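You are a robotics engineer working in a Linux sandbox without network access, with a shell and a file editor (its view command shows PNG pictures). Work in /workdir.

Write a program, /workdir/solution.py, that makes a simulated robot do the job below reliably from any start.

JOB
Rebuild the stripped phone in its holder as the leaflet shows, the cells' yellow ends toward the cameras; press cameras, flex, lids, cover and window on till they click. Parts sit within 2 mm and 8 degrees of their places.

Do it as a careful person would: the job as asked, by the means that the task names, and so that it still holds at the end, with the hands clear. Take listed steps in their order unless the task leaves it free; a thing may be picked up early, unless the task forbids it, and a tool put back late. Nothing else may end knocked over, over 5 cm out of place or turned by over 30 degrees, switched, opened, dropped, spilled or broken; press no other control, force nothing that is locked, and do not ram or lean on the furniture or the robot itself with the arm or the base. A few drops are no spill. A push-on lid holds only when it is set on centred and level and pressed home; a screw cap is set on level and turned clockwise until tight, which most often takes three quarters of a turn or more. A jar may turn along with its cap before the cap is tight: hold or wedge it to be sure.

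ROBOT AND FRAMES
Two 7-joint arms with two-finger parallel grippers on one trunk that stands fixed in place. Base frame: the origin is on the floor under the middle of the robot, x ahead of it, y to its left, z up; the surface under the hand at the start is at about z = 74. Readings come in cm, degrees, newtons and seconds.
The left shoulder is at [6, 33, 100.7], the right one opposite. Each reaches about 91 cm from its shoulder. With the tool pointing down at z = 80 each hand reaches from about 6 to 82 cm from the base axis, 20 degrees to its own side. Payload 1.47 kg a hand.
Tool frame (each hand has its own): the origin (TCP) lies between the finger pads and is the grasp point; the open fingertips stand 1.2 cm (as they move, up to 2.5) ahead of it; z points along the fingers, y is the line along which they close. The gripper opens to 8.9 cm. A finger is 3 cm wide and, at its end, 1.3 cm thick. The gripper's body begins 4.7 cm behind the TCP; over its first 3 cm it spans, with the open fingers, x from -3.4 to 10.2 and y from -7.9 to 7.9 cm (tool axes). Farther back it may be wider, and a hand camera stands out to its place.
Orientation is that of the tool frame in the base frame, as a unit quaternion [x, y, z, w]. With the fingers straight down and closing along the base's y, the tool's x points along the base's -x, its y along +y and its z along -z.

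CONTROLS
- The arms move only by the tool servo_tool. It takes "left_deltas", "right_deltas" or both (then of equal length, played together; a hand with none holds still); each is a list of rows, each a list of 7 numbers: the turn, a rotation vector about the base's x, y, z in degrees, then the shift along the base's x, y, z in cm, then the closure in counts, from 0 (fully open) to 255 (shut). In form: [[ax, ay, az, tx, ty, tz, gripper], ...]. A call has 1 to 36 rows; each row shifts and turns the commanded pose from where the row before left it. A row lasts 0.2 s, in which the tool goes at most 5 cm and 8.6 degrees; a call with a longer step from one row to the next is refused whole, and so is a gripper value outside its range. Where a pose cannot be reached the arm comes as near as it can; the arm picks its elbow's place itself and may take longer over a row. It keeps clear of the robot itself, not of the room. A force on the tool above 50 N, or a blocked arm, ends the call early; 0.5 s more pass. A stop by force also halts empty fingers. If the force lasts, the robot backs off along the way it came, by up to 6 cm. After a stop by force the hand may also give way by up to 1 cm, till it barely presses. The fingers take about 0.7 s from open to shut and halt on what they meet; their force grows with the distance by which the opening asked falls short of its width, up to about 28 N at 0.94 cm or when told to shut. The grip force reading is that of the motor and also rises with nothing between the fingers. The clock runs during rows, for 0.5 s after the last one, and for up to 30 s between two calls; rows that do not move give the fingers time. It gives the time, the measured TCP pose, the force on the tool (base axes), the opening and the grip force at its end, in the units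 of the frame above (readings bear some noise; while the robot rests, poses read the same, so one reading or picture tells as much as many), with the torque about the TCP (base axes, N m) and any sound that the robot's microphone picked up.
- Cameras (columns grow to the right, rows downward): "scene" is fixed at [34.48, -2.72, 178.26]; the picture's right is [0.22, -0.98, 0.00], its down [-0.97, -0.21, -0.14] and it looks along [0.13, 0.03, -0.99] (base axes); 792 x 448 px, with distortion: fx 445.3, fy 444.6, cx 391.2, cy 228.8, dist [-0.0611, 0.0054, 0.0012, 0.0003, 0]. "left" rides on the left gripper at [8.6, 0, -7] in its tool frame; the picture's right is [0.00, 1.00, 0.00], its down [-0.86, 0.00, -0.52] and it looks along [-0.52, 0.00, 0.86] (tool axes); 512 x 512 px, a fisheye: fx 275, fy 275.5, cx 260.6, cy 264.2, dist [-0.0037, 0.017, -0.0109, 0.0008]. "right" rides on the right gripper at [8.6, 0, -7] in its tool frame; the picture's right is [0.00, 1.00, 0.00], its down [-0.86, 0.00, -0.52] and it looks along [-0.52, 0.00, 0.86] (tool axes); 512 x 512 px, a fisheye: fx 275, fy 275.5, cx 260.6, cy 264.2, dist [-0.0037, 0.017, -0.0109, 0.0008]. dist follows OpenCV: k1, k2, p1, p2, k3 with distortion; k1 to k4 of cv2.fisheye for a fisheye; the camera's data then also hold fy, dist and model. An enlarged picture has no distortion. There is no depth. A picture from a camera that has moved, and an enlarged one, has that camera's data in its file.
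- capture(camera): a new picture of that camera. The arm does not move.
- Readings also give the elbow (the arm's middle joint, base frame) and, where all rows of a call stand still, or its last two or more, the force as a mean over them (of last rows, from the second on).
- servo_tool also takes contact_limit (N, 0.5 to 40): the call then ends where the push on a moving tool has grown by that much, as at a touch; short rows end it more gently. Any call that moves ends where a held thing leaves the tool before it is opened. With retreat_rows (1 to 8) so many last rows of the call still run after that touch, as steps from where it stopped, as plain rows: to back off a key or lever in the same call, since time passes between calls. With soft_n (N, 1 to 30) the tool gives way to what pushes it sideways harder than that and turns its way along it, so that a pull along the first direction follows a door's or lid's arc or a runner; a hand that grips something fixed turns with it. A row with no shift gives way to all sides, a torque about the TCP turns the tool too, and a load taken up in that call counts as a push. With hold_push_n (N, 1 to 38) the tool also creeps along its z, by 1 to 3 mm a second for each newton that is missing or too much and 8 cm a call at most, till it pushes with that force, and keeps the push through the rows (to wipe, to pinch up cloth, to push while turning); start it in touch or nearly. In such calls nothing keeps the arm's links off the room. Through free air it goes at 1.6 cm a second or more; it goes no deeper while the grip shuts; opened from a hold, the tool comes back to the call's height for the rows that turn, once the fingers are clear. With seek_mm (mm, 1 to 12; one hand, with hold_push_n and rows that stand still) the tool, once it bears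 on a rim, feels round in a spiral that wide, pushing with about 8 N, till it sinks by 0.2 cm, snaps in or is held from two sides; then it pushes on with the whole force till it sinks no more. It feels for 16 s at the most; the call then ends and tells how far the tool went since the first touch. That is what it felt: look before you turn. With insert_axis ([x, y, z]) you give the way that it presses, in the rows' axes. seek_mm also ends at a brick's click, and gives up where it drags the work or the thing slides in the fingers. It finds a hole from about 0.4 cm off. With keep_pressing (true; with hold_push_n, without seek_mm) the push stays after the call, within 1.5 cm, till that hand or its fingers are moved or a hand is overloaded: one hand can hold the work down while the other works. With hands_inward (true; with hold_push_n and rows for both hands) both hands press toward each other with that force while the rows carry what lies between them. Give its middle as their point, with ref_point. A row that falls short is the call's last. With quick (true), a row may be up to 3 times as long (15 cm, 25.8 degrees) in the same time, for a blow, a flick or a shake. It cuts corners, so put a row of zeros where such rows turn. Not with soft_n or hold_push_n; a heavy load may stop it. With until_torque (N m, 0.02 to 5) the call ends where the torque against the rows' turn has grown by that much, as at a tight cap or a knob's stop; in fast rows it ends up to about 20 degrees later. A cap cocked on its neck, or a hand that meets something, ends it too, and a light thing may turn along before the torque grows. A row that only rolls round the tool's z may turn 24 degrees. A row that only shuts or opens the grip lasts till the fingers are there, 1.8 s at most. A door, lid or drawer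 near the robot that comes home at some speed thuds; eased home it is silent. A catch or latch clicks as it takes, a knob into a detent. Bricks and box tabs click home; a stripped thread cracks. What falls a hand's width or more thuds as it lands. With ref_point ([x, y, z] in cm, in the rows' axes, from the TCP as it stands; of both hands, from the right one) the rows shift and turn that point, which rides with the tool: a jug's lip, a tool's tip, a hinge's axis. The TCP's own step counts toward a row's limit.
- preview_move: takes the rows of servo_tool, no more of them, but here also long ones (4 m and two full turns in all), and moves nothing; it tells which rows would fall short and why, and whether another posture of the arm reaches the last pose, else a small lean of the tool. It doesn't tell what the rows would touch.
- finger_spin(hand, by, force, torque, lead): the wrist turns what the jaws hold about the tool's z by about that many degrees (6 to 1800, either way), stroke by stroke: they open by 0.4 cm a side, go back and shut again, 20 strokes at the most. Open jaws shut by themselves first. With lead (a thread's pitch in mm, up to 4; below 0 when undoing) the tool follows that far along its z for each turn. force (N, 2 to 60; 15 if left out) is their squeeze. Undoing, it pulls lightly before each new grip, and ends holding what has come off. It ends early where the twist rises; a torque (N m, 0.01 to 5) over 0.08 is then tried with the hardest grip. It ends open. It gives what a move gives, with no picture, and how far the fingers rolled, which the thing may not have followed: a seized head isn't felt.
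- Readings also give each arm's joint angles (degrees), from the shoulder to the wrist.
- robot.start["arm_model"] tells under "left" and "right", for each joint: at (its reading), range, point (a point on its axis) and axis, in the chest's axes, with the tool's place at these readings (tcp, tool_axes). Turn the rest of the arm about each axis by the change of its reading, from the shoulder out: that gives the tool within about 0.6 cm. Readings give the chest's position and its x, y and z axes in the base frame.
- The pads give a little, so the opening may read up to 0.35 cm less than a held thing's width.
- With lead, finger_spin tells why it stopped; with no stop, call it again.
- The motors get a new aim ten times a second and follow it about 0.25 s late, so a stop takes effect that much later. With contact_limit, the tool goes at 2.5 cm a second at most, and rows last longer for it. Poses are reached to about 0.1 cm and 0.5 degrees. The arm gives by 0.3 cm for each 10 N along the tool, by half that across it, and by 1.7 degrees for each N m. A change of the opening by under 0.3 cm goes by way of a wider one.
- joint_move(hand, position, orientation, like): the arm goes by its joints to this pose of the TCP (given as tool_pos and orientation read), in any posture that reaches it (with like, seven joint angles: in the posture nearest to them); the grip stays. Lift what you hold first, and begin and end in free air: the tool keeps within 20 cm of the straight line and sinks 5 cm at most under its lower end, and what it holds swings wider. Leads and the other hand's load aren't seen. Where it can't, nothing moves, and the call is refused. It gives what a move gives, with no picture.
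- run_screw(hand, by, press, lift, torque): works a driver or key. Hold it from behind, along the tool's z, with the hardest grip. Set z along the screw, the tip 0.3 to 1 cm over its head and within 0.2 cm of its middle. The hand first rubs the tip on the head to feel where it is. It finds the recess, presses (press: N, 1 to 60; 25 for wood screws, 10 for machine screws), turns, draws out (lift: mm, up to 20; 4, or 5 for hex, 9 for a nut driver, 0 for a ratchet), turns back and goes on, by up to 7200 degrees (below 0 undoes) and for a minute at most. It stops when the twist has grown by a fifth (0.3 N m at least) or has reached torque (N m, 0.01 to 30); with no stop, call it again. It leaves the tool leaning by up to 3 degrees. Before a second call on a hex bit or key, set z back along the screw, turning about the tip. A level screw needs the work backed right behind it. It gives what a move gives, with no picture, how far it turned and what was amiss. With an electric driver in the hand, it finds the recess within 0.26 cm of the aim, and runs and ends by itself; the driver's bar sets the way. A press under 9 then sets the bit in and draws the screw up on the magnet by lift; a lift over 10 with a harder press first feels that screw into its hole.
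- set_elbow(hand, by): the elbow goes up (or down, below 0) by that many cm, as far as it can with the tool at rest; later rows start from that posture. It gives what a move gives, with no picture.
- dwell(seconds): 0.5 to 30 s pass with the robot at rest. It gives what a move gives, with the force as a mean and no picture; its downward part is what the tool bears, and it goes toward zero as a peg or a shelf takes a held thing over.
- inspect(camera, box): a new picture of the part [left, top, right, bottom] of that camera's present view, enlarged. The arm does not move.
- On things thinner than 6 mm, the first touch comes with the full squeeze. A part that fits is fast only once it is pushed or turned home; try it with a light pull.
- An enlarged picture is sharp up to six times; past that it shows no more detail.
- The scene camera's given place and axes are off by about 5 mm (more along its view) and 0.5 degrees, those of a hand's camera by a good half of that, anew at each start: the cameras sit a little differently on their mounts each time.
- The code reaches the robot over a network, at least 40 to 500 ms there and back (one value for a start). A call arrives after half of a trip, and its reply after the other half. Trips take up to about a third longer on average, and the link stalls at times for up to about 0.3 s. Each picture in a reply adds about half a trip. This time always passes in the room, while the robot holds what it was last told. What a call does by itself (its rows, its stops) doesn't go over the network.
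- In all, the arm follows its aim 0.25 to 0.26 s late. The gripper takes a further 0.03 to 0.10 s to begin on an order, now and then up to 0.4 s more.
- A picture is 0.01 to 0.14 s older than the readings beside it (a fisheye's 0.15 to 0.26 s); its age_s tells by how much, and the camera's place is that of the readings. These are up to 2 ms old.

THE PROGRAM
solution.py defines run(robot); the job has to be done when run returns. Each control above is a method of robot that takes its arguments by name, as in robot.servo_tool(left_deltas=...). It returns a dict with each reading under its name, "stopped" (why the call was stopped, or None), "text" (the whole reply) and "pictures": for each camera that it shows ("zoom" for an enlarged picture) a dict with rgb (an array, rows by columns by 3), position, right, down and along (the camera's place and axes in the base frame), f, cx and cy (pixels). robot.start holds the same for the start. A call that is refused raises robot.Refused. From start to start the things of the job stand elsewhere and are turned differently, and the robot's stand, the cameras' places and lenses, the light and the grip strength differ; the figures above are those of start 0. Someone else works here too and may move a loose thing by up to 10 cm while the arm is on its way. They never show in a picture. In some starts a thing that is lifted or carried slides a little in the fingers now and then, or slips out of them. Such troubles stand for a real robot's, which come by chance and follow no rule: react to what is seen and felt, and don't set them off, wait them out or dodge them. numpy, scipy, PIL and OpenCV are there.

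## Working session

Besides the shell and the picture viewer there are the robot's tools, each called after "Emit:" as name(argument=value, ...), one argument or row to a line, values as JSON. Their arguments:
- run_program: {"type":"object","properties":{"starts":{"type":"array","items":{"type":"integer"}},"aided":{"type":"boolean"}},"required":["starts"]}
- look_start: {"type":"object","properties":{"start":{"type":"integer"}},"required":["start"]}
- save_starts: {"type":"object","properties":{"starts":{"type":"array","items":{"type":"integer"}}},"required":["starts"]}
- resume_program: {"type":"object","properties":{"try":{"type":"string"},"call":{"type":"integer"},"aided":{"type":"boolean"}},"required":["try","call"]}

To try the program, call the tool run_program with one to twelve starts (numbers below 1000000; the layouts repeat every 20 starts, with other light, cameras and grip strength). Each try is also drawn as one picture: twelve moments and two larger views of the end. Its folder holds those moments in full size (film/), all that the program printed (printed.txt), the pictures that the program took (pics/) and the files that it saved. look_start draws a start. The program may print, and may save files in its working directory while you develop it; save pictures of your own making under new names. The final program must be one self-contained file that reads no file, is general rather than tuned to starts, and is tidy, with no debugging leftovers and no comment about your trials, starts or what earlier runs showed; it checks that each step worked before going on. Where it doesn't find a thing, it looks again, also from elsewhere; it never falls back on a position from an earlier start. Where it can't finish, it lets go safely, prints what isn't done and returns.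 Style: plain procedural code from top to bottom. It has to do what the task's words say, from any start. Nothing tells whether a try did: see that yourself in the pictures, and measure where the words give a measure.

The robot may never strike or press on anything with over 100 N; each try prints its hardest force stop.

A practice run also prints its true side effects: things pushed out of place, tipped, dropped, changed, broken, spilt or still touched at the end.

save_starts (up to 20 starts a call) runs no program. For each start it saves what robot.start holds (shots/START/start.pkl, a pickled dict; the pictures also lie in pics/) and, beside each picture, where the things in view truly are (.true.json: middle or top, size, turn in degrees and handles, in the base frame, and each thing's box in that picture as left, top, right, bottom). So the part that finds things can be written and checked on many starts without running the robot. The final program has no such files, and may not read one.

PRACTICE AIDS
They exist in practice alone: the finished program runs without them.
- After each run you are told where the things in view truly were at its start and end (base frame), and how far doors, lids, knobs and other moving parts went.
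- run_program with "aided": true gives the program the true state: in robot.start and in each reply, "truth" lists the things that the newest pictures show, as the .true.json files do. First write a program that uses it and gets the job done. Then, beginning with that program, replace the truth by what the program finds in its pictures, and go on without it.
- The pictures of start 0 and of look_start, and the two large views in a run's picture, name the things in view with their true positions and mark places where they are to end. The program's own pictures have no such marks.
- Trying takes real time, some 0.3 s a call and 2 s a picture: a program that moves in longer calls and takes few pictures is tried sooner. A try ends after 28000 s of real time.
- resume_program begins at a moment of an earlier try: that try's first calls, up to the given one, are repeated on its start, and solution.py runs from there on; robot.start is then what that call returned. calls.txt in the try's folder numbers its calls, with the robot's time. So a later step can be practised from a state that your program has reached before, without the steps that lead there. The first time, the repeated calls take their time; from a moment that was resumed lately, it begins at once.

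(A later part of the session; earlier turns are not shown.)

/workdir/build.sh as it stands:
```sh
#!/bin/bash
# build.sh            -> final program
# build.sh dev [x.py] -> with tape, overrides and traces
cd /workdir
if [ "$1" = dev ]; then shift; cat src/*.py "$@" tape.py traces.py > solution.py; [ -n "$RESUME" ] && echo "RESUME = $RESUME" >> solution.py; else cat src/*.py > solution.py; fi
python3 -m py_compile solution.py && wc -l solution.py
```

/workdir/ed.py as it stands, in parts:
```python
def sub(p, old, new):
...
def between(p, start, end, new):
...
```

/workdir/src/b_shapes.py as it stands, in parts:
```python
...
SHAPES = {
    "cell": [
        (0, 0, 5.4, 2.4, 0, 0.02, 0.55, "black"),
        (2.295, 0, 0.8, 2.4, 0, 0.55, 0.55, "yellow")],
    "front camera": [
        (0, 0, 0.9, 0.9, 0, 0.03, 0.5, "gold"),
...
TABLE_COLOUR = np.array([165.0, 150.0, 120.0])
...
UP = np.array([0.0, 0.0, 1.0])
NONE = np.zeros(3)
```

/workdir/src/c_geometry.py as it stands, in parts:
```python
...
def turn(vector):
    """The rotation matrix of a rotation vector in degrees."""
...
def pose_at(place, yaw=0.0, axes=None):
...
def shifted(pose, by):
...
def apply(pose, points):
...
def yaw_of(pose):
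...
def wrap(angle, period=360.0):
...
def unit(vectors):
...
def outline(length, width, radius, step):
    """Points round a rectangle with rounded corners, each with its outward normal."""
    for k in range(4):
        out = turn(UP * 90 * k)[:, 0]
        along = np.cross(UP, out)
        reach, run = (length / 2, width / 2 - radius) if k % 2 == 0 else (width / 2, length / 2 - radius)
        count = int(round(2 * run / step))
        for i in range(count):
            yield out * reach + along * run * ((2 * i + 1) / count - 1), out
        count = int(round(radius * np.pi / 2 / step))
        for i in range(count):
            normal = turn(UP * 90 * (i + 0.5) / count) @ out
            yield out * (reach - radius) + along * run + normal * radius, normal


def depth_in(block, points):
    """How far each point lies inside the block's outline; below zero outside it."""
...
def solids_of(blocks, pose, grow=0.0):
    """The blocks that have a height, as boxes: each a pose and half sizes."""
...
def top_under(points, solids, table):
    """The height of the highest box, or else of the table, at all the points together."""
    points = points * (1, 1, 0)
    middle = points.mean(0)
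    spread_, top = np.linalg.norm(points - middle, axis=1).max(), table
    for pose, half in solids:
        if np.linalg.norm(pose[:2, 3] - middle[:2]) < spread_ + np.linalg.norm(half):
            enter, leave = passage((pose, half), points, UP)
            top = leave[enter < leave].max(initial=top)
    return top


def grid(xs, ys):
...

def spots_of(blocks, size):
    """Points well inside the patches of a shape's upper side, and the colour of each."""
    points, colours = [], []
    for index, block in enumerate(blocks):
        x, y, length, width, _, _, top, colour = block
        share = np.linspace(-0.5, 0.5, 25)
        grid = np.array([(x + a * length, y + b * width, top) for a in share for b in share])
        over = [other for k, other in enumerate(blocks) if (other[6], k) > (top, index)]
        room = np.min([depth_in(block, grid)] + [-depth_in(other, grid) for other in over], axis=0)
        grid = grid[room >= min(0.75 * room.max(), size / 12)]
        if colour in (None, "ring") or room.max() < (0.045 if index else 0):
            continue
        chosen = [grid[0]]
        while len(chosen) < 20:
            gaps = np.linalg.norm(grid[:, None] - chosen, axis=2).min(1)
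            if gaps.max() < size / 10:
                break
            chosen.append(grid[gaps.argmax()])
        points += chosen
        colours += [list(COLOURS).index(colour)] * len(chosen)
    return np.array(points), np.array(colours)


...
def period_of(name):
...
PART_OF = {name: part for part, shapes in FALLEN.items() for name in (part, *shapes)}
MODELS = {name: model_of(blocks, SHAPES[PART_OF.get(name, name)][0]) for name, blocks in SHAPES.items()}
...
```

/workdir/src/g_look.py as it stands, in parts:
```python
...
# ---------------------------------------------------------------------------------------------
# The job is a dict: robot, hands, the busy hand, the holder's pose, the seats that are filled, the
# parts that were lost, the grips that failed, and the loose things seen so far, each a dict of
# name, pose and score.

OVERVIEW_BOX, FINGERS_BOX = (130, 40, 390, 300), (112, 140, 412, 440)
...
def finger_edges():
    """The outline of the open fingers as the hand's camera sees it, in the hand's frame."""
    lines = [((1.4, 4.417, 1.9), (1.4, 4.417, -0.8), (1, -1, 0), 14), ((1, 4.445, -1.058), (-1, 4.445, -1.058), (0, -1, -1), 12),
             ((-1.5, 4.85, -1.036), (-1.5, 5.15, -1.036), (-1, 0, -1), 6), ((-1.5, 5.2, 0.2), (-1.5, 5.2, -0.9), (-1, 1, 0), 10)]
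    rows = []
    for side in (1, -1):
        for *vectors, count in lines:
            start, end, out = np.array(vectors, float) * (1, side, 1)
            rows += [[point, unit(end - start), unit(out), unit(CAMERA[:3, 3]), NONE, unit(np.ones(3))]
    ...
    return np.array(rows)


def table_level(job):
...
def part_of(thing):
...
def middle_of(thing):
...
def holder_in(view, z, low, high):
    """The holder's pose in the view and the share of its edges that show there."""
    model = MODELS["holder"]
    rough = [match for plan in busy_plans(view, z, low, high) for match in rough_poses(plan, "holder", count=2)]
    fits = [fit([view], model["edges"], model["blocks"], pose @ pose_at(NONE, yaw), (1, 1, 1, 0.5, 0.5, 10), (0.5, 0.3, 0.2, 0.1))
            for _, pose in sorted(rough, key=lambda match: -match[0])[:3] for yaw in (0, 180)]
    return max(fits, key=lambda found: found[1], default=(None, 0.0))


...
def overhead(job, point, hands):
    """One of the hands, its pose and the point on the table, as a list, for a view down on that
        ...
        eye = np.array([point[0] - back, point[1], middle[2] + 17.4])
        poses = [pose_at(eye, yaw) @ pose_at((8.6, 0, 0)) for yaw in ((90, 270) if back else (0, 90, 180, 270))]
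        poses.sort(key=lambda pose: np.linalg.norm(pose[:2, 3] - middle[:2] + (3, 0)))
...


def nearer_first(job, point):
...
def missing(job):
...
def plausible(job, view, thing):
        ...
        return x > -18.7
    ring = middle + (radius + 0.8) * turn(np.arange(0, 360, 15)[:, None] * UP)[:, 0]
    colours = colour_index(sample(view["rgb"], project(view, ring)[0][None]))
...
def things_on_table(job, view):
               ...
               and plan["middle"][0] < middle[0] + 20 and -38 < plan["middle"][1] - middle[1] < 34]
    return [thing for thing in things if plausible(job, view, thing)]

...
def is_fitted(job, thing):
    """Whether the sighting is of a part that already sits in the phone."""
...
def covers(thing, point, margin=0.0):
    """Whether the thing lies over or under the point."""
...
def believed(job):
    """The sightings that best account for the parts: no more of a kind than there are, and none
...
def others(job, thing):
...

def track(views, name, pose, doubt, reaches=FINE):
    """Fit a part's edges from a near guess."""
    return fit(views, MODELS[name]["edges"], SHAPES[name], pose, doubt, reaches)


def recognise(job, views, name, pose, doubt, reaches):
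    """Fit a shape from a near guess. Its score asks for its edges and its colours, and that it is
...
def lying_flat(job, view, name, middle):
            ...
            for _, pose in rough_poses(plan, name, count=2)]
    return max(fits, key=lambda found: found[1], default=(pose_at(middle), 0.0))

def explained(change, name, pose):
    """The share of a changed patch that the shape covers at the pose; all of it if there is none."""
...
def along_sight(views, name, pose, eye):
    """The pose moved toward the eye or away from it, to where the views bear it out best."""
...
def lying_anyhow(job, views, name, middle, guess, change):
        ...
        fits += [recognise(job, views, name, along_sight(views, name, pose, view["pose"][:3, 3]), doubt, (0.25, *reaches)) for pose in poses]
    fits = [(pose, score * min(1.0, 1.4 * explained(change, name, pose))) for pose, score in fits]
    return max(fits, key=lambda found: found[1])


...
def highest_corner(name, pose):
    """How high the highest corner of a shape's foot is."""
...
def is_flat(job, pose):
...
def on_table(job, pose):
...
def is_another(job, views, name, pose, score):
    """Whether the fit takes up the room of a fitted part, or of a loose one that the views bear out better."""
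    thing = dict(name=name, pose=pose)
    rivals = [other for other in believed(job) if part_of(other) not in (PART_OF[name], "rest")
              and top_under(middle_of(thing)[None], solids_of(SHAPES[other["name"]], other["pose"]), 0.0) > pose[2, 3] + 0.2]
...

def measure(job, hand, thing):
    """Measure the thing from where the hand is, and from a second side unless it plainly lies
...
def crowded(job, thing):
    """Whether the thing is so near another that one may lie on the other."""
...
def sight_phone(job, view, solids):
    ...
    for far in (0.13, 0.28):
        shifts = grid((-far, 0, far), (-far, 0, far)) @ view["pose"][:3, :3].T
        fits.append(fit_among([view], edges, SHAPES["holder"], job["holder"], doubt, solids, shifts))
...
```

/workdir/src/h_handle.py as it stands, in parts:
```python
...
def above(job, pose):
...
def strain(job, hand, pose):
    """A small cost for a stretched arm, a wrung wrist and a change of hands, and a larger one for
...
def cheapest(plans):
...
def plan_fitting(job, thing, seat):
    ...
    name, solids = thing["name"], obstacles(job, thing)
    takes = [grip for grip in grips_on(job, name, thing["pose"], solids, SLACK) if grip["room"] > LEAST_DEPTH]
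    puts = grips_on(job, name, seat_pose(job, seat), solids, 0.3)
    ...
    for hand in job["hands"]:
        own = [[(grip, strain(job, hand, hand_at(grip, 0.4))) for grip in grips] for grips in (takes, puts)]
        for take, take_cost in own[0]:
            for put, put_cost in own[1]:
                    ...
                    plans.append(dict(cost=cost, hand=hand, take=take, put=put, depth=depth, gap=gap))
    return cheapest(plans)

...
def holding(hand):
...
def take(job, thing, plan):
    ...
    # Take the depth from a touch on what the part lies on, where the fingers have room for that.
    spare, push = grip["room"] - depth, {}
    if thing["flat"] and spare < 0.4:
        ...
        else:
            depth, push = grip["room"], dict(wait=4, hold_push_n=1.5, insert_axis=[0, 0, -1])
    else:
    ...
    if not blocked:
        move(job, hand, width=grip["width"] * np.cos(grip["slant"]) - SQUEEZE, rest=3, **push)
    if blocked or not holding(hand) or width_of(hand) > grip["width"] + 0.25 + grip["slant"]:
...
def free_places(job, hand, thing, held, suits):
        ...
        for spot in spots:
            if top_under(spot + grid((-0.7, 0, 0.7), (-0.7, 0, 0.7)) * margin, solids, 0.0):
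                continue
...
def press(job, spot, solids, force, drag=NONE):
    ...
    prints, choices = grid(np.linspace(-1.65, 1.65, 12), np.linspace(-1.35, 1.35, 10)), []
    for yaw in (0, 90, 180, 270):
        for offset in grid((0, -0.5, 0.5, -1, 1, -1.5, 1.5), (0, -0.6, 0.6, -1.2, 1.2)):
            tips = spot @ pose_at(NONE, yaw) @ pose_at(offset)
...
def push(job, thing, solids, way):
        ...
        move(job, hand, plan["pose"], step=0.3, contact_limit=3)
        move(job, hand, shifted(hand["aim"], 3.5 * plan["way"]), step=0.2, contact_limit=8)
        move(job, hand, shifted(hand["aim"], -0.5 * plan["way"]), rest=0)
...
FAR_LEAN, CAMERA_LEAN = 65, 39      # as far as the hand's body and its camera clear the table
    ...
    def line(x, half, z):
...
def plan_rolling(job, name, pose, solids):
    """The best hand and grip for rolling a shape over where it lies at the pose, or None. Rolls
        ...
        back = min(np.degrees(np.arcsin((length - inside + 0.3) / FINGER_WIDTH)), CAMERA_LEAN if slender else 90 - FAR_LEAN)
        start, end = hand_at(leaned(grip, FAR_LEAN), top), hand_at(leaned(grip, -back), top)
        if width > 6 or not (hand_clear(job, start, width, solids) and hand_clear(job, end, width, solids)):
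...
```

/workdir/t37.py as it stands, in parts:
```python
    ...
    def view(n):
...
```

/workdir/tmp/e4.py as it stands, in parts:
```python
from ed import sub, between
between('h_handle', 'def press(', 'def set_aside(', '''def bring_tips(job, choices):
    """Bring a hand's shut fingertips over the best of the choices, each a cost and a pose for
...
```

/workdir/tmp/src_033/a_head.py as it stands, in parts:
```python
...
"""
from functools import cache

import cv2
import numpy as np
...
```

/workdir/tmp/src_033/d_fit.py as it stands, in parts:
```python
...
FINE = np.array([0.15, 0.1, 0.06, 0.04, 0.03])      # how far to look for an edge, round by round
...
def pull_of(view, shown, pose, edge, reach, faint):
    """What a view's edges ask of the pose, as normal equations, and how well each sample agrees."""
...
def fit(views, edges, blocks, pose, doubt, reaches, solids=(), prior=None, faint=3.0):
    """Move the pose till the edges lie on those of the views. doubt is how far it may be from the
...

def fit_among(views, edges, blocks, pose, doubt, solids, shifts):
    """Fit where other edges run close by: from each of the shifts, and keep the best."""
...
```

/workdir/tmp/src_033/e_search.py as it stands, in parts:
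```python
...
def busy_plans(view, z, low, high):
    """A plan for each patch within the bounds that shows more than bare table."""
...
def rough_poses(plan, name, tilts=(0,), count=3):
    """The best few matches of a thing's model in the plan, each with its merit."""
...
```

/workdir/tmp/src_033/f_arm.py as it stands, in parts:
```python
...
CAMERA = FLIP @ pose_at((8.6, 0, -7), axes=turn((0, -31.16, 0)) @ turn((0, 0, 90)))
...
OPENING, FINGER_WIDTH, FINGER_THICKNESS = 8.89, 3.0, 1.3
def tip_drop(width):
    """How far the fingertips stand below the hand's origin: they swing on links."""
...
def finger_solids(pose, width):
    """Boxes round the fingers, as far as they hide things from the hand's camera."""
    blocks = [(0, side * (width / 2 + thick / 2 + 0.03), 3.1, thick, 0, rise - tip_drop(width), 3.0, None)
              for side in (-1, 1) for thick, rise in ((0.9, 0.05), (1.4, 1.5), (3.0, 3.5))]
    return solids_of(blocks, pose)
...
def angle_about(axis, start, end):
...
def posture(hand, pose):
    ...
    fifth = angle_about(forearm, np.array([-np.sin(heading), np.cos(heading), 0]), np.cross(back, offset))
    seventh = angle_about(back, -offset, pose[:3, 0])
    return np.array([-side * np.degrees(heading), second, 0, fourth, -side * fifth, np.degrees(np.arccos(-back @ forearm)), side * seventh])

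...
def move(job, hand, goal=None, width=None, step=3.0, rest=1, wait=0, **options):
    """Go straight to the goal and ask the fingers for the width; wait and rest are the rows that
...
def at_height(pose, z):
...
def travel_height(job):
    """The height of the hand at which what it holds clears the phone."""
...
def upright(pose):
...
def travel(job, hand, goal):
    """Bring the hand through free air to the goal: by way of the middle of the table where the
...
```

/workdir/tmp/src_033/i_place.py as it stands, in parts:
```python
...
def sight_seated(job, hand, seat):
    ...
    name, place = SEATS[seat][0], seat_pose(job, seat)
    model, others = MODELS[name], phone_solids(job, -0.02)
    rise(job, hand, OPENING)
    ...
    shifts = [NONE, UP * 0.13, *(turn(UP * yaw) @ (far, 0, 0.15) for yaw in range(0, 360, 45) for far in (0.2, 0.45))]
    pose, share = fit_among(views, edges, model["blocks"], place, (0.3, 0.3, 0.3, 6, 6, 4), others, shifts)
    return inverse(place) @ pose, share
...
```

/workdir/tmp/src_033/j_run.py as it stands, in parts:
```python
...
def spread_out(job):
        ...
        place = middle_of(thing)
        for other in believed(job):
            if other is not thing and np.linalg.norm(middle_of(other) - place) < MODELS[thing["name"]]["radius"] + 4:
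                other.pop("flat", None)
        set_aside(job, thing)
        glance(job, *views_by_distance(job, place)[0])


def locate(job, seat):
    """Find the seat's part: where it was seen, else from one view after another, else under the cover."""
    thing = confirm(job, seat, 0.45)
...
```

```bash
cd /workdir && python3 - <<'E'
import glob
for f in sorted(glob.glob('src/*.py')):
    for i,l in enumerate(open(f).read().split('\n')):
        if len(l)>120: print(f[4:5],i+1,l)
E
cat ed.py
```

```text
c 199             for out in turn(np.arange(0, 360, 20)[:, None] * UP)[:, 0] for way in (10, -10) for z in (-0.15, -0.05, 0.05, 0.15)]
d 87             matrices, vectors, shares = zip(*(pull_of(view, own, pose, edge, reach, faint) for view, own, edge in shown))
d 96     fits = [fit(views, edges, blocks, shifted(pose, shift), doubt, FINE[1:4], solids, pose, faint=10.0) for shift in shifts]
e 14         return np.stack([np.log(light) / 0.16, (red - green) / light / 0.085, ((red + green) / 2 - blue) / light / 0.11], -1)
e 21         table.append(np.max([w / (1 + np.square(cube - shade).sum(1) / 3) ** 2 for w, shade in zip(usual, line)], axis=0))
e 84             layer = cv2.multiply(plan["strong"], cv2.LUT(plan["heading"], (255 * suits).astype(np.uint8)), scale=1 / 255)
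f 59     return np.array([-side * np.degrees(heading), second, 0, fourth, -side * fifth, np.degrees(np.arccos(-back @ forearm)), side * seventh])
f 112     count = int(np.clip(np.ceil(max(np.linalg.norm(change[:3]) / 6, np.linalg.norm(change[3:]) / step)), 1, 36 - rest - wait))
f 152     return [pose_at((start + share * (end - start))[:3, 3], axes=turn(share * vector) @ start[:3, :3]) for share in shares]
f 168         stopped = move(job, hand, at_height(hand["aim"], max(travel_height(job), hand["aim"][2, 3])), width, rest=0)["stopped"]
g 16     lines = [((1.4, 4.417, 1.9), (1.4, 4.417, -0.8), (1, -1, 0), 14), ((1, 4.445, -1.058), (-1, 4.445, -1.058), (0, -1, -1), 12),
g 17              ((-1.5, 4.85, -1.036), (-1.5, 5.15, -1.036), (-1, 0, -1), 6), ((-1.5, 5.2, 0.2), (-1.5, 5.2, -0.9), (-1, 1, 0), 10)]
g 49     gain = (TABLE_COLOUR / np.median([np.median(view["rgb"][::4, ::4], (0, 1)) for view in views], 0)).astype(np.float32)
g 59     fits = [fit([view], model["edges"], model["blocks"], pose @ pose_at(NONE, yaw), (1, 1, 1, 0.5, 0.5, 10), (0.5, 0.3, 0.2, 0.1))
g 96         off, fingers_share = fit([own], fingers, [], np.eye(4), (0.5, 0.5, 0.5, 0.08, 0.08, 0.4), (1.0, 0.6, 0.3, 0.15, 0.08, 0.04, 0.03))
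g 132     return [choice for point in job["holder"][:3, 3] + places for choice in overhead(job, point, nearer_first(job, point))]
g 182     things += [dict(name=part, pose=on_table(job, pose_at(plan["middle"])), score=0.4) for part in missing(job) for plan in plans
g 183                if 0 < max(plan["seen"].shape) * plan["pitch"] - 1.4 * MODELS[part]["radius"] < MODELS[part]["radius"] + 3
g 316     pose, share = fit_among(views, model["edges"], SHAPES[name], pose, doubt, (), grid((-0.15, 0, 0.15), (-0.15, 0, 0.15)))
g 353         matches = [pose for _, pose in sorted(rough, key=lambda match: -match[0] * explained(change, name, match[1]))[:2]]
g 356             poses += [matches[0], track([view], name, upright(matches[0]), (1, 1, 1, 1, 1, 20), (0.4, 0.3, *reaches))[0]]
g 357         fits += [recognise(job, views, name, along_sight(views, name, pose, view["pose"][:3, 3]), doubt, (0.25, *reaches)) for pose in poses]
g 403               and top_under(middle_of(thing)[None], solids_of(SHAPES[other["name"]], other["pose"]), 0.0) > pose[2, 3] + 0.2]
g 405         recognise(job, views, other["name"], other["pose"], (1, 1, 0.3, 3, 3, 20), (0.3, *FINE[:3]))[1] > score for other in rivals)
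g 421     names = [name for name, (pose, score) in fits.items() if score > least[name] and not is_another(job, views, name, pose, score)]
g 428     thing["flat"] = is_flat(job, pose) or (highest_corner(name, pose) < table_level(job) + 0.45 and not crowded(job, thing))
h 36             grips.append(dict(yaw=yaw, offset=offset, point=point, width=across, half=half, room=room, need=need, slant=slant, lean=0))
h 62     alike = [np.linalg.norm((pose - old)[:3, 3]) for old in job["failed"] if abs(wrap(yaw_of(pose) - yaw_of(old), 180)) < 20]
h 86                     cost = gap + max(0.4 - depth, 0) + 0.08 * abs(take["offset"]) + 0.004 * camera + take_cost + put_cost
h 122     if (np.abs(above(job, goal) - hand["aim"]).max() > 0.3 or hand is not job["busy"]) and travel(job, hand, above(job, goal)):
h 188                 if points[:, 0].min() > middle[0] - 19 and not top_under(points, solids, 0.0) and strain(job, hand, pose) < 0.15 and suits(lying):
h 215     job["loose"] = [other for other in job["loose"] if other is not thing and (other["score"] > 0.5 or not covers(thing, middle_of(other), 0.5))]
h 227     plans = [dict(choice, hand=hand, pose=shifted(choice["tips"], UP * tip_drop(0))) for choice in choices for hand in job["hands"]]
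h 250             move(job, hand, shifted(hand["aim"], drag + 0.05 * unit(drag)), step=0.04, wait=3, rest=3, hold_push_n=force)
h 269             choices += [dict(cost=cost, tips=tips @ pose_at(UP * lift, yaw), way=lane[:3, 0]) for yaw in (0, 90, 180, 270)]
h 330     return np.concatenate([*fingers, *camera, line(-3.4, 7, 4.7), *(line(3.4 + z // 12, 7, z) for z in np.arange(4.7, 29, 1.5))])
h 337     inside = points[:, 0].min() > 20 and x.max() < 21 and y.min() > -40 and y[points[:, 2] < travel_height(job)].max() < 33
h 350         grip = dict(yaw=yaw, offset=offset, point=pose @ pose_at(UP * top, yaw) @ pose_at((offset, 0, 0)), width=width, room=top, slant=0)
h 351         back = min(np.degrees(np.arcsin((length - inside + 0.3) / FINGER_WIDTH)), CAMERA_LEAN if slender else 90 - FAR_LEAN)
h 367     plan = plan_rolling(job, name, thing["pose"], [(pose, half + 0.2) for pose, half in solids]) if thing["flat"] else None
i 57     if travel(job, hand, above(job, goal)) or move(job, hand, goal, step=0.5, contact_limit=4)["stopped"] and not holding(hand):
j 175     job = dict(robot=robot, hands=hands, busy=None, holder=None, filled=[], loose=[], lost=set(), failed=[], slid=[], clicks=0)
def sub(p, old, new):
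    p='/workdir/src/'+p+'.py' if '/' not in p else p
    s=open(p).read(); assert s.count(old)==1, (p, old, s.count(old)); open(p,'w').write(s.replace(old,new))
def between(p, start, end, new):
    p='/workdir/src/'+p+'.py'
    s=open(p).read(); a=s.index(start); b=s.index(end,a+1) if end else len(s); open(p,'w').write(s[:a]+new+s[b:])
```

```bash
cd /workdir && cp -r src tmp/src_035 && cat > /tmp/e1.py <<'E'
from ed import *
# shadowed names
sub('c_geometry','''        reach, run = (length / 2, width / 2 - radius) if k % 2 == 0 else (width / 2, length / 2 - radius)
        count = int(round(2 * run / step))''','''        reach, straight = (length / 2, width / 2 - radius) if k % 2 == 0 else (width / 2, length / 2 - radius)
        count = int(round(2 * straight / step))''')
sub('c_geometry','along * run * (','along * straight * (')
sub('c_geometry','along * run + normal','along * straight + normal')
sub('c_geometry','spread_, top =','spread, top =')
sub('c_geometry','< spread_ +','< spread +')
between('c_geometry','        grid = np.array([(x + a * length','        points += chosen','''        patch = grid(x + share * length, y + share * width) + UP * top
        over = [other for k, other in enumerate(blocks) if (other[6], k) > (top, index)]
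        room = np.min([depth_in(block, patch)] + [-depth_in(other, patch) for other in over], axis=0)
        patch = patch[room >= min(0.75 * room.max(), size / 12)]
        if colour in (None, "ring") or room.max() < (0.045 if index else 0):
            continue
        chosen = [patch[0]]
        while len(chosen) < 20:
            gaps = np.linalg.norm(patch[:, None] - chosen, axis=2).min(1)
            if gaps.max() < size / 10:
                break
            chosen.append(patch[gaps.argmax()])
''')
sub('c_geometry','''            for out in turn(np.arange(0, 360, 20)[:, None] * UP)[:, 0] for way in (10, -10) for z in (-0.15, -0.05, 0.05, 0.15)]''',
'''            for out in bearings(20) for way in (10, -10) for z in (-0.15, -0.05, 0.05, 0.15)]''')
sub('c_geometry','''def spots_of(''','''def bearings(step):
    """Level directions all round, so many degrees apart."""
    return turn(np.arange(0, 360, step)[:, None] * UP)[:, 0]


def spots_of(''')
sub('g_look','turn(np.arange(0, 360, 15)[:, None] * UP)[:, 0]','bearings(15)')
sub('d_fit','''            matrices, vectors, shares = zip(*(pull_of(view, own, pose, edge, reach, faint) for view, own, edge in shown))
''','''            pulls = [pull_of(view, own, pose, edge, reach, faint) for view, own, edge in shown]
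            matrices, vectors, shares = zip(*pulls)
''')
sub('d_fit','''    fits = [fit(views, edges, blocks, shifted(pose, shift), doubt, FINE[1:4], solids, pose, faint=10.0) for shift in shifts]
    return fit(views, edges, blocks, max(fits, key=lambda found: found[1])[0], doubt, FINE[2:], solids, pose)''',
'''    starts = [shifted(pose, shift) for shift in shifts]
    fits = [fit(views, edges, blocks, start, doubt, FINE[1:4], solids, pose, faint=10.0) for start in starts]
    return fit(views, edges, blocks, best_of(fits)[0], doubt, FINE[2:], solids, pose)''')
sub('d_fit','''def fit_among(''','''def best_of(fits):
    """The fit, a pose and its score, with the highest score; no pose if there is none."""
    return max(fits, key=lambda found: found[1], default=(None, 0.0))


def fit_among(''')
sub('g_look','''    return max(fits, key=lambda found: found[1], default=(None, 0.0))''','''    return best_of(fits)''')
sub('g_look','''    return max(fits, key=lambda found: found[1], default=(pose_at(middle), 0.0))''','''    return best_of(fits) if fits else (pose_at(middle), 0.0)''')
sub('g_look','''    fits = [(pose, score * min(1.0, 1.4 * explained(change, name, pose))) for pose, score in fits]
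    return max(fits, key=lambda found: found[1])''','''    return best_of((pose, score * min(1.0, 1.4 * explained(change, name, pose))) for pose, score in fits)''')
sub('g_look','''            break
    return max(fits, key=lambda found: found[1])''','''            break
    return best_of(fits)''')
sub('e_search','''        return np.stack([np.log(light) / 0.16, (red - green) / light / 0.085, ((red + green) / 2 - blue) / light / 0.11], -1)''',
'''        redness, yellowness = (red - green) / light, ((red + green) / 2 - blue) / light
        return np.stack([np.log(light) / 0.16, redness / 0.085, yellowness / 0.11], -1)''')
sub('e_search','''        table.append(np.max([w / (1 + np.square(cube - shade).sum(1) / 3) ** 2 for w, shade in zip(usual, line)], axis=0))''',
'''        likeness = [weight / (1 + np.square(cube - shade).sum(1) / 3) ** 2 for weight, shade in zip(usual, line)]
        table.append(np.max(likeness, axis=0))''')
sub('e_search','''            layer = cv2.multiply(plan["strong"], cv2.LUT(plan["heading"], (255 * suits).astype(np.uint8)), scale=1 / 255)''',
'''            aligned = cv2.LUT(plan["heading"], (255 * suits).astype(np.uint8))
            layer = cv2.multiply(plan["strong"], aligned, scale=1 / 255)''')
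sub('f_arm','''thick, 0, rise - tip_drop(width), 3.0, None)
              for side in (-1, 1) for thick, rise in''','''thick, 0, foot - tip_drop(width), 3.0, None)
              for side in (-1, 1) for thick, foot in''')
sub('f_arm','''    seventh = angle_about(back, -offset, pose[:3, 0])
    return np.array([-side * np.degrees(heading), second, 0, fourth, -side * fifth, np.degrees(np.arccos(-back @ forearm)), side * seventh])''',
'''    sixth = np.degrees(np.arccos(-back @ forearm))
    seventh = angle_about(back, -offset, pose[:3, 0])
    return np.array([-side * np.degrees(heading), second, 0, fourth, -side * fifth, sixth, side * seventh])''')
sub('f_arm','''    count = int(np.clip(np.ceil(max(np.linalg.norm(change[:3]) / 6, np.linalg.norm(change[3:]) / step)), 1, 36 - rest - wait))
''','''    count = np.ceil(max(np.linalg.norm(change[:3]) / 6, np.linalg.norm(change[3:]) / step))
    count = int(np.clip(count, 1, 36 - rest - wait))
''')
sub('f_arm','''    return [pose_at((start + share * (end - start))[:3, 3], axes=turn(share * vector) @ start[:3, :3]) for share in shares]''',
'''    return [pose_at((start + share * (end - start))[:3, 3], axes=turn(share * vector) @ start[:3, :3])
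            for share in shares]''')
sub('f_arm','''        stopped = move(job, hand, at_height(hand["aim"], max(travel_height(job), hand["aim"][2, 3])), width, rest=0)["stopped"]''',
'''        goal = at_height(hand["aim"], max(travel_height(job), hand["aim"][2, 3]))
        stopped = move(job, hand, goal, width, rest=0)["stopped"]''')
between('g_look','    lines = [((1.4, 4.417','    rows = []','''    lines = [((1.4, 4.417, 1.9), (1.4, 4.417, -0.8), (1, -1, 0), 14),       # start, end, outward, samples
             ((1, 4.445, -1.058), (-1, 4.445, -1.058), (0, -1, -1), 12),
             ((-1.5, 4.85, -1.036), (-1.5, 5.15, -1.036), (-1, 0, -1), 6),
             ((-1.5, 5.2, 0.2), (-1.5, 5.2, -0.9), (-1, 1, 0), 10)]
''')
sub('g_look','''    gain = (TABLE_COLOUR / np.median([np.median(view["rgb"][::4, ::4], (0, 1)) for view in views], 0)).astype(np.float32)
''','''    table = np.median([np.median(view["rgb"][::4, ::4], (0, 1)) for view in views], 0)
    gain = (TABLE_COLOUR / table).astype(np.float32)
''')
sub('g_look','''    model = MODELS["holder"]
    rough = [match for plan in busy_plans(view, z, low, high) for match in rough_poses(plan, "holder", count=2)]
    fits = [fit([view], model["edges"], model["blocks"], pose @ pose_at(NONE, yaw), (1, 1, 1, 0.5, 0.5, 10), (0.5, 0.3, 0.2, 0.1))
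            for _, pose in sorted(rough, key=lambda match: -match[0])[:3] for yaw in (0, 180)]
    return best_of(fits)''','''    rough = [match for plan in busy_plans(view, z, low, high) for match in rough_poses(plan, "holder", count=2)]
    return best_of(track([view], "holder", pose @ pose_at(NONE, yaw), (1, 1, 1, 0.5, 0.5, 10), (0.5, 0.3, 0.2, 0.1))
                   for _, pose in sorted(rough, key=lambda match: -match[0])[:3] for yaw in (0, 180))''')
sub('g_look','''def track(views, name, pose, doubt, reaches=FINE):
    """Fit a part's edges from a near guess."""
    return fit(views, MODELS[name]["edges"], SHAPES[name], pose, doubt, reaches)


''','')
sub('d_fit','''def best_of(''','''def track(views, name, pose, doubt, reaches=FINE):
    """Fit a named shape from a near guess."""
    return fit(views, MODELS[name]["edges"], SHAPES[name], pose, doubt, reaches)


def best_of(''')
sub('g_look','''        off, fingers_share = fit([own], fingers, [], np.eye(4), (0.5, 0.5, 0.5, 0.08, 0.08, 0.4), (1.0, 0.6, 0.3, 0.15, 0.08, 0.04, 0.03))
''','''        reaches = (1.0, 0.6, 0.3, 0.15, 0.08, 0.04, 0.03)
        off, fingers_share = fit([own], fingers, [], np.eye(4), (0.5, 0.5, 0.5, 0.08, 0.08, 0.4), reaches)
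''')
sub('g_look','''    return [choice for point in job["holder"][:3, 3] + places for choice in overhead(job, point, nearer_first(job, point))]''',
'''    points = job["holder"][:3, 3] + places
    return [choice for point in points for choice in overhead(job, point, nearer_first(job, point))]''')
between('g_look','''    things += [dict(name=part, pose=on_table(job, pose_at(plan["middle"]))''','''    return [thing for thing in things if plausible''','''    for plan in plans:
        x, y, _ = plan["middle"] - middle
        size, pose = max(plan["seen"].shape) * plan["pitch"], on_table(job, pose_at(plan["middle"]))
        things += [dict(name=part, pose=pose, score=0.4) for part in missing(job)
                   if x < 20 and -38 < y < 34 and 1.4 * MODELS[part]["radius"] < size < 2.4 * MODELS[part]["radius"] + 3]
''')
sub('g_look','''    pose, share = fit_among(views, model["edges"], SHAPES[name], pose, doubt, (), grid((-0.15, 0, 0.15), (-0.15, 0, 0.15)))
''','''    pose, share = fit_among(views, model["edges"], SHAPES[name], pose, doubt, (), 0.15 * AROUND)
''')
sub('g_look','''shifts = grid((-far, 0, far), (-far, 0, far)) @''','''shifts = far * AROUND @''')
sub('h_handle','''spot + grid((-0.7, 0, 0.7), (-0.7, 0, 0.7)) * margin''','''spot + 0.7 * margin * AROUND''')
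sub('b_shapes','''NONE = np.zeros(3)
''','''NONE = np.zeros(3)
AROUND = np.array([(x, y, 0.0) for x in (-1, 0, 1) for y in (-1, 0, 1)])

''')
between('g_look','''        matches = [pose for _, pose in sorted(rough, key''','''    return best_of((pose, score * min(1.0, 1.4''','''        rough.sort(key=lambda match: -match[0] * explained(change, name, match[1]))
        poses = [track([view], name, pose, doubt, reaches)[0] for _, pose in rough[:2]]
        if change and rough:
            levelled, _ = track([view], name, upright(rough[0][1]), (1, 1, 1, 1, 1, 20), (0.4, 0.3, *reaches))
            poses += [rough[0][1], levelled]
        poses = [along_sight(views, name, pose, view["pose"][:3, 3]) for pose in poses]
        fits += [recognise(job, views, name, pose, doubt, (0.25, *reaches)) for pose in poses]
''')
between('g_look','''    rivals = [other for other in believed(job) if part_of''','''def measure(''','''    for other in believed(job):
        top = top_under(middle_of(thing)[None], solids_of(SHAPES[other["name"]], other["pose"]), 0.0)
        if part_of(other) not in (PART_OF[name], "rest") and top > pose[2, 3] + 0.2:
            if recognise(job, views, other["name"], other["pose"], (1, 1, 0.3, 3, 3, 20), (0.3, *FINE[:3]))[1] > score:
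                return True
    return is_fitted(job, thing)


''')
sub('g_look','''    names = [name for name, (pose, score) in fits.items() if score > least[name] and not is_another(job, views, name, pose, score)]''',
'''    names = [name for name in fits if fits[name][1] > least[name] and not is_another(job, views, name, *fits[name])]''')
sub('g_look','''    thing["flat"] = is_flat(job, pose) or (highest_corner(name, pose) < table_level(job) + 0.45 and not crowded(job, thing))
''','''    low = highest_corner(name, pose) < table_level(job) + 0.45
    thing["flat"] = is_flat(job, pose) or (low and not crowded(job, thing))
''')
sub('g_look','''# The job is a dict: robot, hands, the busy hand, the holder's pose, the seats that are filled, the
# parts that were lost, the grips that failed, and the loose things seen so far, each a dict of
# name, pose and score.
''','''# The job is a dict of all that is known:
#   robot, hands    and busy, the hand that is over the work
#   holder          the pose of the phone in its holder; noted, a picture of it from before this step
#   filled          the seats that are done; clicks, how many were heard for the part in hand
#   loose           the things seen so far, each a dict of name, pose, score and, once measured, flat
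#   lost            the parts that fell; missed, the place where one was last looked for in vain
#   failed          the hand's poses at grips that failed; slid, the places that things were slid from
''')
sub('h_handle','''            grips.append(dict(yaw=yaw, offset=offset, point=point, width=across, half=half, room=room, need=need, slant=slant, lean=0))''',
'''            grips.append(dict(yaw=yaw, offset=offset, point=point, width=across, half=half, room=room, need=need,
                              slant=slant, lean=0))''')
sub('h_handle','''    alike = [np.linalg.norm((pose - old)[:3, 3]) for old in job["failed"] if abs(wrap(yaw_of(pose) - yaw_of(old), 180)) < 20]''',
'''    alike = [np.linalg.norm((pose - old)[:3, 3]) for old in job["failed"]
             if abs(wrap(yaw_of(pose) - yaw_of(old), 180)) < 20]''')
between('h_handle','''        for take, take_cost in own[0]:''','''    return cheapest(plans)''','''        for (pick, pick_cost), (put, put_cost) in product(*own):
            if abs(pick["offset"] - put["offset"]) < 1e-6 and (pick["yaw"] - put["yaw"]) % period_of(name) == 0:
                depth = min(pick["room"], float(np.clip(put["room"] - 0.05, 0.45, 0.6)))
                gap = max(depth - put["room"], 0)
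                camera = np.linalg.norm(apply(put["point"], CAMERA[:3, 3])[:2] - job["holder"][:2, 3])
                cost = gap + max(0.4 - depth, 0) + 0.08 * abs(pick["offset"]) + 0.004 * camera + pick_cost + put_cost
                plans.append(dict(cost=cost, hand=hand, take=pick, put=put, depth=depth, gap=gap))
''')
sub('h_handle','''    takes = [grip for grip''','''    picks = [grip for grip''')
sub('h_handle','for grips in (takes, puts)]','for grips in (picks, puts)]')
sub('a_head','from functools import cache\n','from functools import cache\nfrom itertools import product\n')
sub('h_handle','''    if (np.abs(above(job, goal) - hand["aim"]).max() > 0.3 or hand is not job["busy"]) and travel(job, hand, above(job, goal)):
''','''    there = hand is job["busy"] and np.abs(above(job, goal) - hand["aim"]).max() < 0.3
    if not there and travel(job, hand, above(job, goal)):
''')
sub('h_handle','spare, push = grip','spare, bearing = grip')
sub('h_handle','depth, push = grip','depth, bearing = grip')
sub('h_handle','rest=3, **push)','rest=3, **bearing)')
sub('h_handle','''                if points[:, 0].min() > middle[0] - 19 and not top_under(points, solids, 0.0) and strain(job, hand, pose) < 0.15 and suits(lying):''',
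'''                bare = points[:, 0].min() > middle[0] - 19 and not top_under(points, solids, 0.0)
                if bare and strain(job, hand, pose) < 0.15 and suits(lying):''')
sub('h_handle','''    job["loose"] = [other for other in job["loose"] if other is not thing and (other["score"] > 0.5 or not covers(thing, middle_of(other), 0.5))]''',
'''    job["loose"] = [other for other in others(job, thing)
                    if other["score"] > 0.5 or not covers(thing, middle_of(other), 0.5)]''')
sub('h_handle','''    plans = [dict(choice, hand=hand, pose=shifted(choice["tips"], UP * tip_drop(0))) for choice in choices for hand in job["hands"]]''',
'''    plans = [dict(choice, hand=hand, pose=shifted(choice["tips"], UP * tip_drop(0)))
             for choice in choices for hand in job["hands"]]''')
sub('h_handle','''            move(job, hand, shifted(hand["aim"], drag + 0.05 * unit(drag)), step=0.04, wait=3, rest=3, hold_push_n=force)
''','''            goal = shifted(hand["aim"], drag + 0.05 * unit(drag))
            move(job, hand, goal, step=0.04, wait=3, rest=3, hold_push_n=force)
''')
sub('h_handle','''            choices += [dict(cost=cost, tips=tips @ pose_at(UP * lift, yaw), way=lane[:3, 0]) for yaw in (0, 90, 180, 270)]''',
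'''            choices += [dict(cost=cost, tips=tips @ pose_at(UP * lift, yaw), way=lane[:3, 0]) for yaw in QUARTERS]''')
sub('h_handle','''    for yaw in (0, 90, 180, 270):
        for offset in grid''','''    for yaw in QUARTERS:
        for offset in grid''')
sub('g_look','''((90, 270) if back else (0, 90, 180, 270))''','''((90, 270) if back else QUARTERS)''')
sub('b_shapes','''AROUND =''','''QUARTERS = (0, 90, 180, 270)
AROUND =''')
sub('h_handle','''3.5 * plan["way"]), step=0.2, contact_limit=8)''','''3.5 * plan["way"]), step=0.1, contact_limit=5)''')
sub('h_handle','''    return np.concatenate([*fingers, *camera, line(-3.4, 7, 4.7), *(line(3.4 + z // 12, 7, z) for z in np.arange(4.7, 29, 1.5))])''',
'''    body = [line(-3.4, 7, 4.7)] + [line(3.4 + z // 12, 7, z) for z in np.arange(4.7, 29, 1.5)]
    return np.concatenate(fingers + camera + body)''')
sub('h_handle','''    inside = points[:, 0].min() > 20 and x.max() < 21 and y.min() > -40 and y[points[:, 2] < travel_height(job)].max() < 33
''','''    low = points[:, 2] < travel_height(job)
    inside = points[:, 0].min() > 20 and x.max() < 21 and y.min() > -40 and y[low].max() < 33
''')
between('h_handle','''        grip = dict(yaw=yaw, offset=offset, point=pose @ pose_at(UP * top''','''        start, end = hand_at''','''        point = pose @ pose_at(UP * top, yaw) @ pose_at((offset, 0, 0))
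        grip = dict(yaw=yaw, offset=offset, point=point, width=width, room=top, slant=0)
        fits = np.degrees(np.arcsin((length - inside + 0.3) / FINGER_WIDTH))
        back = min(fits, CAMERA_LEAN if slender else 90 - FAR_LEAN)
''')
sub('h_handle','''    plan = plan_rolling(job, name, thing["pose"], [(pose, half + 0.2) for pose, half in solids]) if thing["flat"] else None
''','''    plan = thing["flat"] and plan_rolling(job, name, thing["pose"], [(pose, half + 0.2) for pose, half in solids])
''')
sub('i_place','''    if travel(job, hand, above(job, goal)) or move(job, hand, goal, step=0.5, contact_limit=4)["stopped"] and not holding(hand):
        return False
''','''    if travel(job, hand, above(job, goal)):
        return False
    if move(job, hand, goal, step=0.5, contact_limit=4)["stopped"] and not holding(hand):
        return False
''')
sub('i_place','model, others = MODELS','model, solids = MODELS')
sub('i_place','4), others, shifts)','4), solids, shifts)')
sub('j_run','''    job = dict(robot=robot, hands=hands, busy=None, holder=None, filled=[], loose=[], lost=set(), failed=[], slid=[], clicks=0)''',
'''    job = dict(robot=robot, hands=hands, busy=None, holder=None, noted=None, filled=[], clicks=0,
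               loose=[], lost=set(), missed=None, failed=[], slid=[])''')
E
PYTHONPATH=. python3 /tmp/e1.py && python3 lint.py 120; cat src/*.py | grep -n -B3 '^# ------' | grep -v '^--' | head -80
```

```text
unused top {'run'}
lines 2104 over 120: 1 over 130: 0
1125 121 if x < 20 and -38 < y < 34 and 1.4 * MODELS[part]["radius"] 
15-from scipy import ndimage, sparse
16-from scipy.spatial.transform import Rotation
17-
18:# ---------------------------------------------------------------------------------------------
19-# What the things look like
20:# ---------------------------------------------------------------------------------------------
163-
164-
165-
166:# ---------------------------------------------------------------------------------------------
167-# Geometry
168:# ---------------------------------------------------------------------------------------------
404-MODELS["holder"]["edges"] = np.concatenate([MODELS["holder"]["edges"], *WALLS.values()])
405-
406-
407:# ---------------------------------------------------------------------------------------------
408-# Measuring a pose in a picture
409:# ---------------------------------------------------------------------------------------------
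515-    return fit(views, edges, blocks, best_of(fits)[0], doubt, FINE[2:], solids, pose)
516-
517-
518:# ---------------------------------------------------------------------------------------------
519-# Finding a thing in a picture
520:# ---------------------------------------------------------------------------------------------
691-    return np.prod(each) ** (1 / len(each)) if each else 0.0
692-
693-
694:# ---------------------------------------------------------------------------------------------
695-# The arms
696:# ---------------------------------------------------------------------------------------------
930-    return picture_of(job, hand, (*corner, *(corner + 2 * half)))
931-
932-
933:# ---------------------------------------------------------------------------------------------
934-# Looking about
935:# ---------------------------------------------------------------------------------------------
1409-    return best_of(fits)
1410-
1411-
1412:# ---------------------------------------------------------------------------------------------
1413-# Gripping
1414:# ---------------------------------------------------------------------------------------------
1725-        lay_down(job, plan["hand"], thing, held, **options)
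1726-
1727-
1728:# ---------------------------------------------------------------------------------------------
1729-# Righting a part that has fallen over
1730:# ---------------------------------------------------------------------------------------------
1800-    look_for(job, part_of(thing), middle_of(thing))
1801-
1802-
1803:# ---------------------------------------------------------------------------------------------
1804-# Fitting a part
1805:# ---------------------------------------------------------------------------------------------
1917-    return False
1918-
1919-
1920:# ---------------------------------------------------------------------------------------------
1921-# The job
1922:# ---------------------------------------------------------------------------------------------
```

```bash
cd /workdir && export OMP_NUM_THREADS=1 && cat > /tmp/e2.py <<'E'
from ed import *
sub('b_shapes','''for y in (-1, 0, 1)])


''','''for y in (-1, 0, 1)])

''') if open('src/b_shapes.py').read().endswith('\n\n\n\n') else None
s=open('src/b_shapes.py').read().rstrip('\n')+'\n\n\n'; open('src/b_shapes.py','w').write(s)
sub('g_look','''        things += [dict(name=part, pose=pose, score=0.4) for part in missing(job)
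                   if x < 20 and -38 < y < 34 and 1.4 * MODELS[part]["radius"] < size < 2.4 * MODELS[part]["radius"] + 3]
''','''        if x < 20 and -38 < y < 34:
            things += [dict(name=part, pose=pose, score=0.4) for part in missing(job)
                       if 1.4 * MODELS[part]["radius"] < size < 2.4 * MODELS[part]["radius"] + 3]
''')
E
PYTHONPATH=. python3 /tmp/e2.py; cat src/*.py | grep -n -B4 '^# Geometry'; ls *.py | tr '\n' ' '; cat replay.py 2>/dev/null; python3 summ.py 033 | head -40
```

```text
162-AROUND = np.array([(x, y, 0.0) for x in (-1, 0, 1) for y in (-1, 0, 1)])
163-
164-
165-# ---------------------------------------------------------------------------------------------
166:# Geometry
an4.py an5.py ba.py calls.py dev.py ed.py ex1.py ex10.py ex2.py ex3.py ex4.py ex5.py ex6.py ex7.py ex8.py ex9.py exp1.py exp10.py exp11.py exp2.py exp3.py exp4.py exp5.py exp6.py exp7.py exp8.py exp9.py gba.py layouts.py lib0.py lint.py loadtape.py mont.py pics.py pics2.py replay.py rough.py rp.py show.py solution.py summ.py t1.py t10.py t11.py t12.py t13.py t14.py t15.py t16.py t17.py t18.py t19.py t2.py t20.py t21.py t22.py t23.py t24.py t25.py t26.py t27.py t28.py t29.py t3.py t30.py t31.py t32.py t33.py t34.py t35.py t36.py t37.py t38.py t39.py t4.py t40.py t41.py t42.py t43.py t44.py t45.py t46.py t47.py t48.py t49.py t5.py t50.py t51.py t52.py t53.py t54.py t55.py t56.py t57.py t58.py t6.py t7.py t8.py t9.py tape.py traces.py va.py import sys,os
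src=open('/workdir/solution.py' if len(sys.argv)<3 or sys.argv[2]=='new' else sys.argv[1]+'/solution.py').read()
exec(compile(src,'solution.py','exec'))
main(None,sys.argv[1],int(sys.argv[3]) if len(sys.argv)>3 else None)
open('/workdir/tmp/trace.txt','w').write('\n'.join(_OUT)+'\n')
033_start200 ok 15 cpu 99 calls 636 t 901 |  #78 takefail copper; #462 drag [-1.19; #549 drag [
033_start201 ok 15 cpu 87 calls 630 t 943 |  #94 aside window; #170 takefail front
033_start202 ok 15 cpu 113 calls 707 t 1095 |  #118 aside speaker; #147 aside cover; #176 aside cell; #700 drag [4.36
033_start203 ok 15 cpu 89 calls 648 t 914 |  #302 slip; #303 takefail wide; #494 aside speaker
033_start204 ok 15 cpu 87 calls 652 t 918 |  
033_start205 ok 15 cpu 78 calls 554 t 868 |  #547 drag [4.51
033_start206 ok 15 cpu 121 calls 720 t 1109 |  #83 aside speaker; #123 takefail cell; #178 slip; #182 search front; #207 aside front; #500 aside flex; #673 slip; #675 search window
033_start207 ok 15 cpu 108 calls 697 t 1104 |  #92 aside window; #174 slip; #177 search front; #286 slip; #292 search main; #436 drag [-5.42
033_start208 ok 15 cpu 99 calls 636 t 944 |  #107 drag [-0.99; #258 slip; #260 search main; #400 drag [-5.26; #562 drag [
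033_start209 ok 15 cpu 99 calls 672 t 936 |  #90 aside speaker; #110 aside copper
```

```bash
cd /workdir && export OMP_NUM_THREADS=1 && ./build.sh dev && sed -i "s#open('/workdir/tmp/trace.txt'#open('/workdir/tmp/trace_'+os.path.basename(sys.argv[1])+'.txt'#" replay.py && (python3 replay.py runs/033_start206 & python3 replay.py runs/033_start202; wait); for s in 206 202; do diff <(cut -c1-130 runs/033_start$s/trace.txt) <(cut -c1-130 tmp/trace_033_start$s.txt) | head -20; done
```

```text
2200 solution.py
165c165
< cpu 121 calls 720 t 1109
---
> cpu 167 calls 720 t 1109
160c160
< cpu 113 calls 707 t 1095
---
> cpu 155 calls 707 t 1095
```

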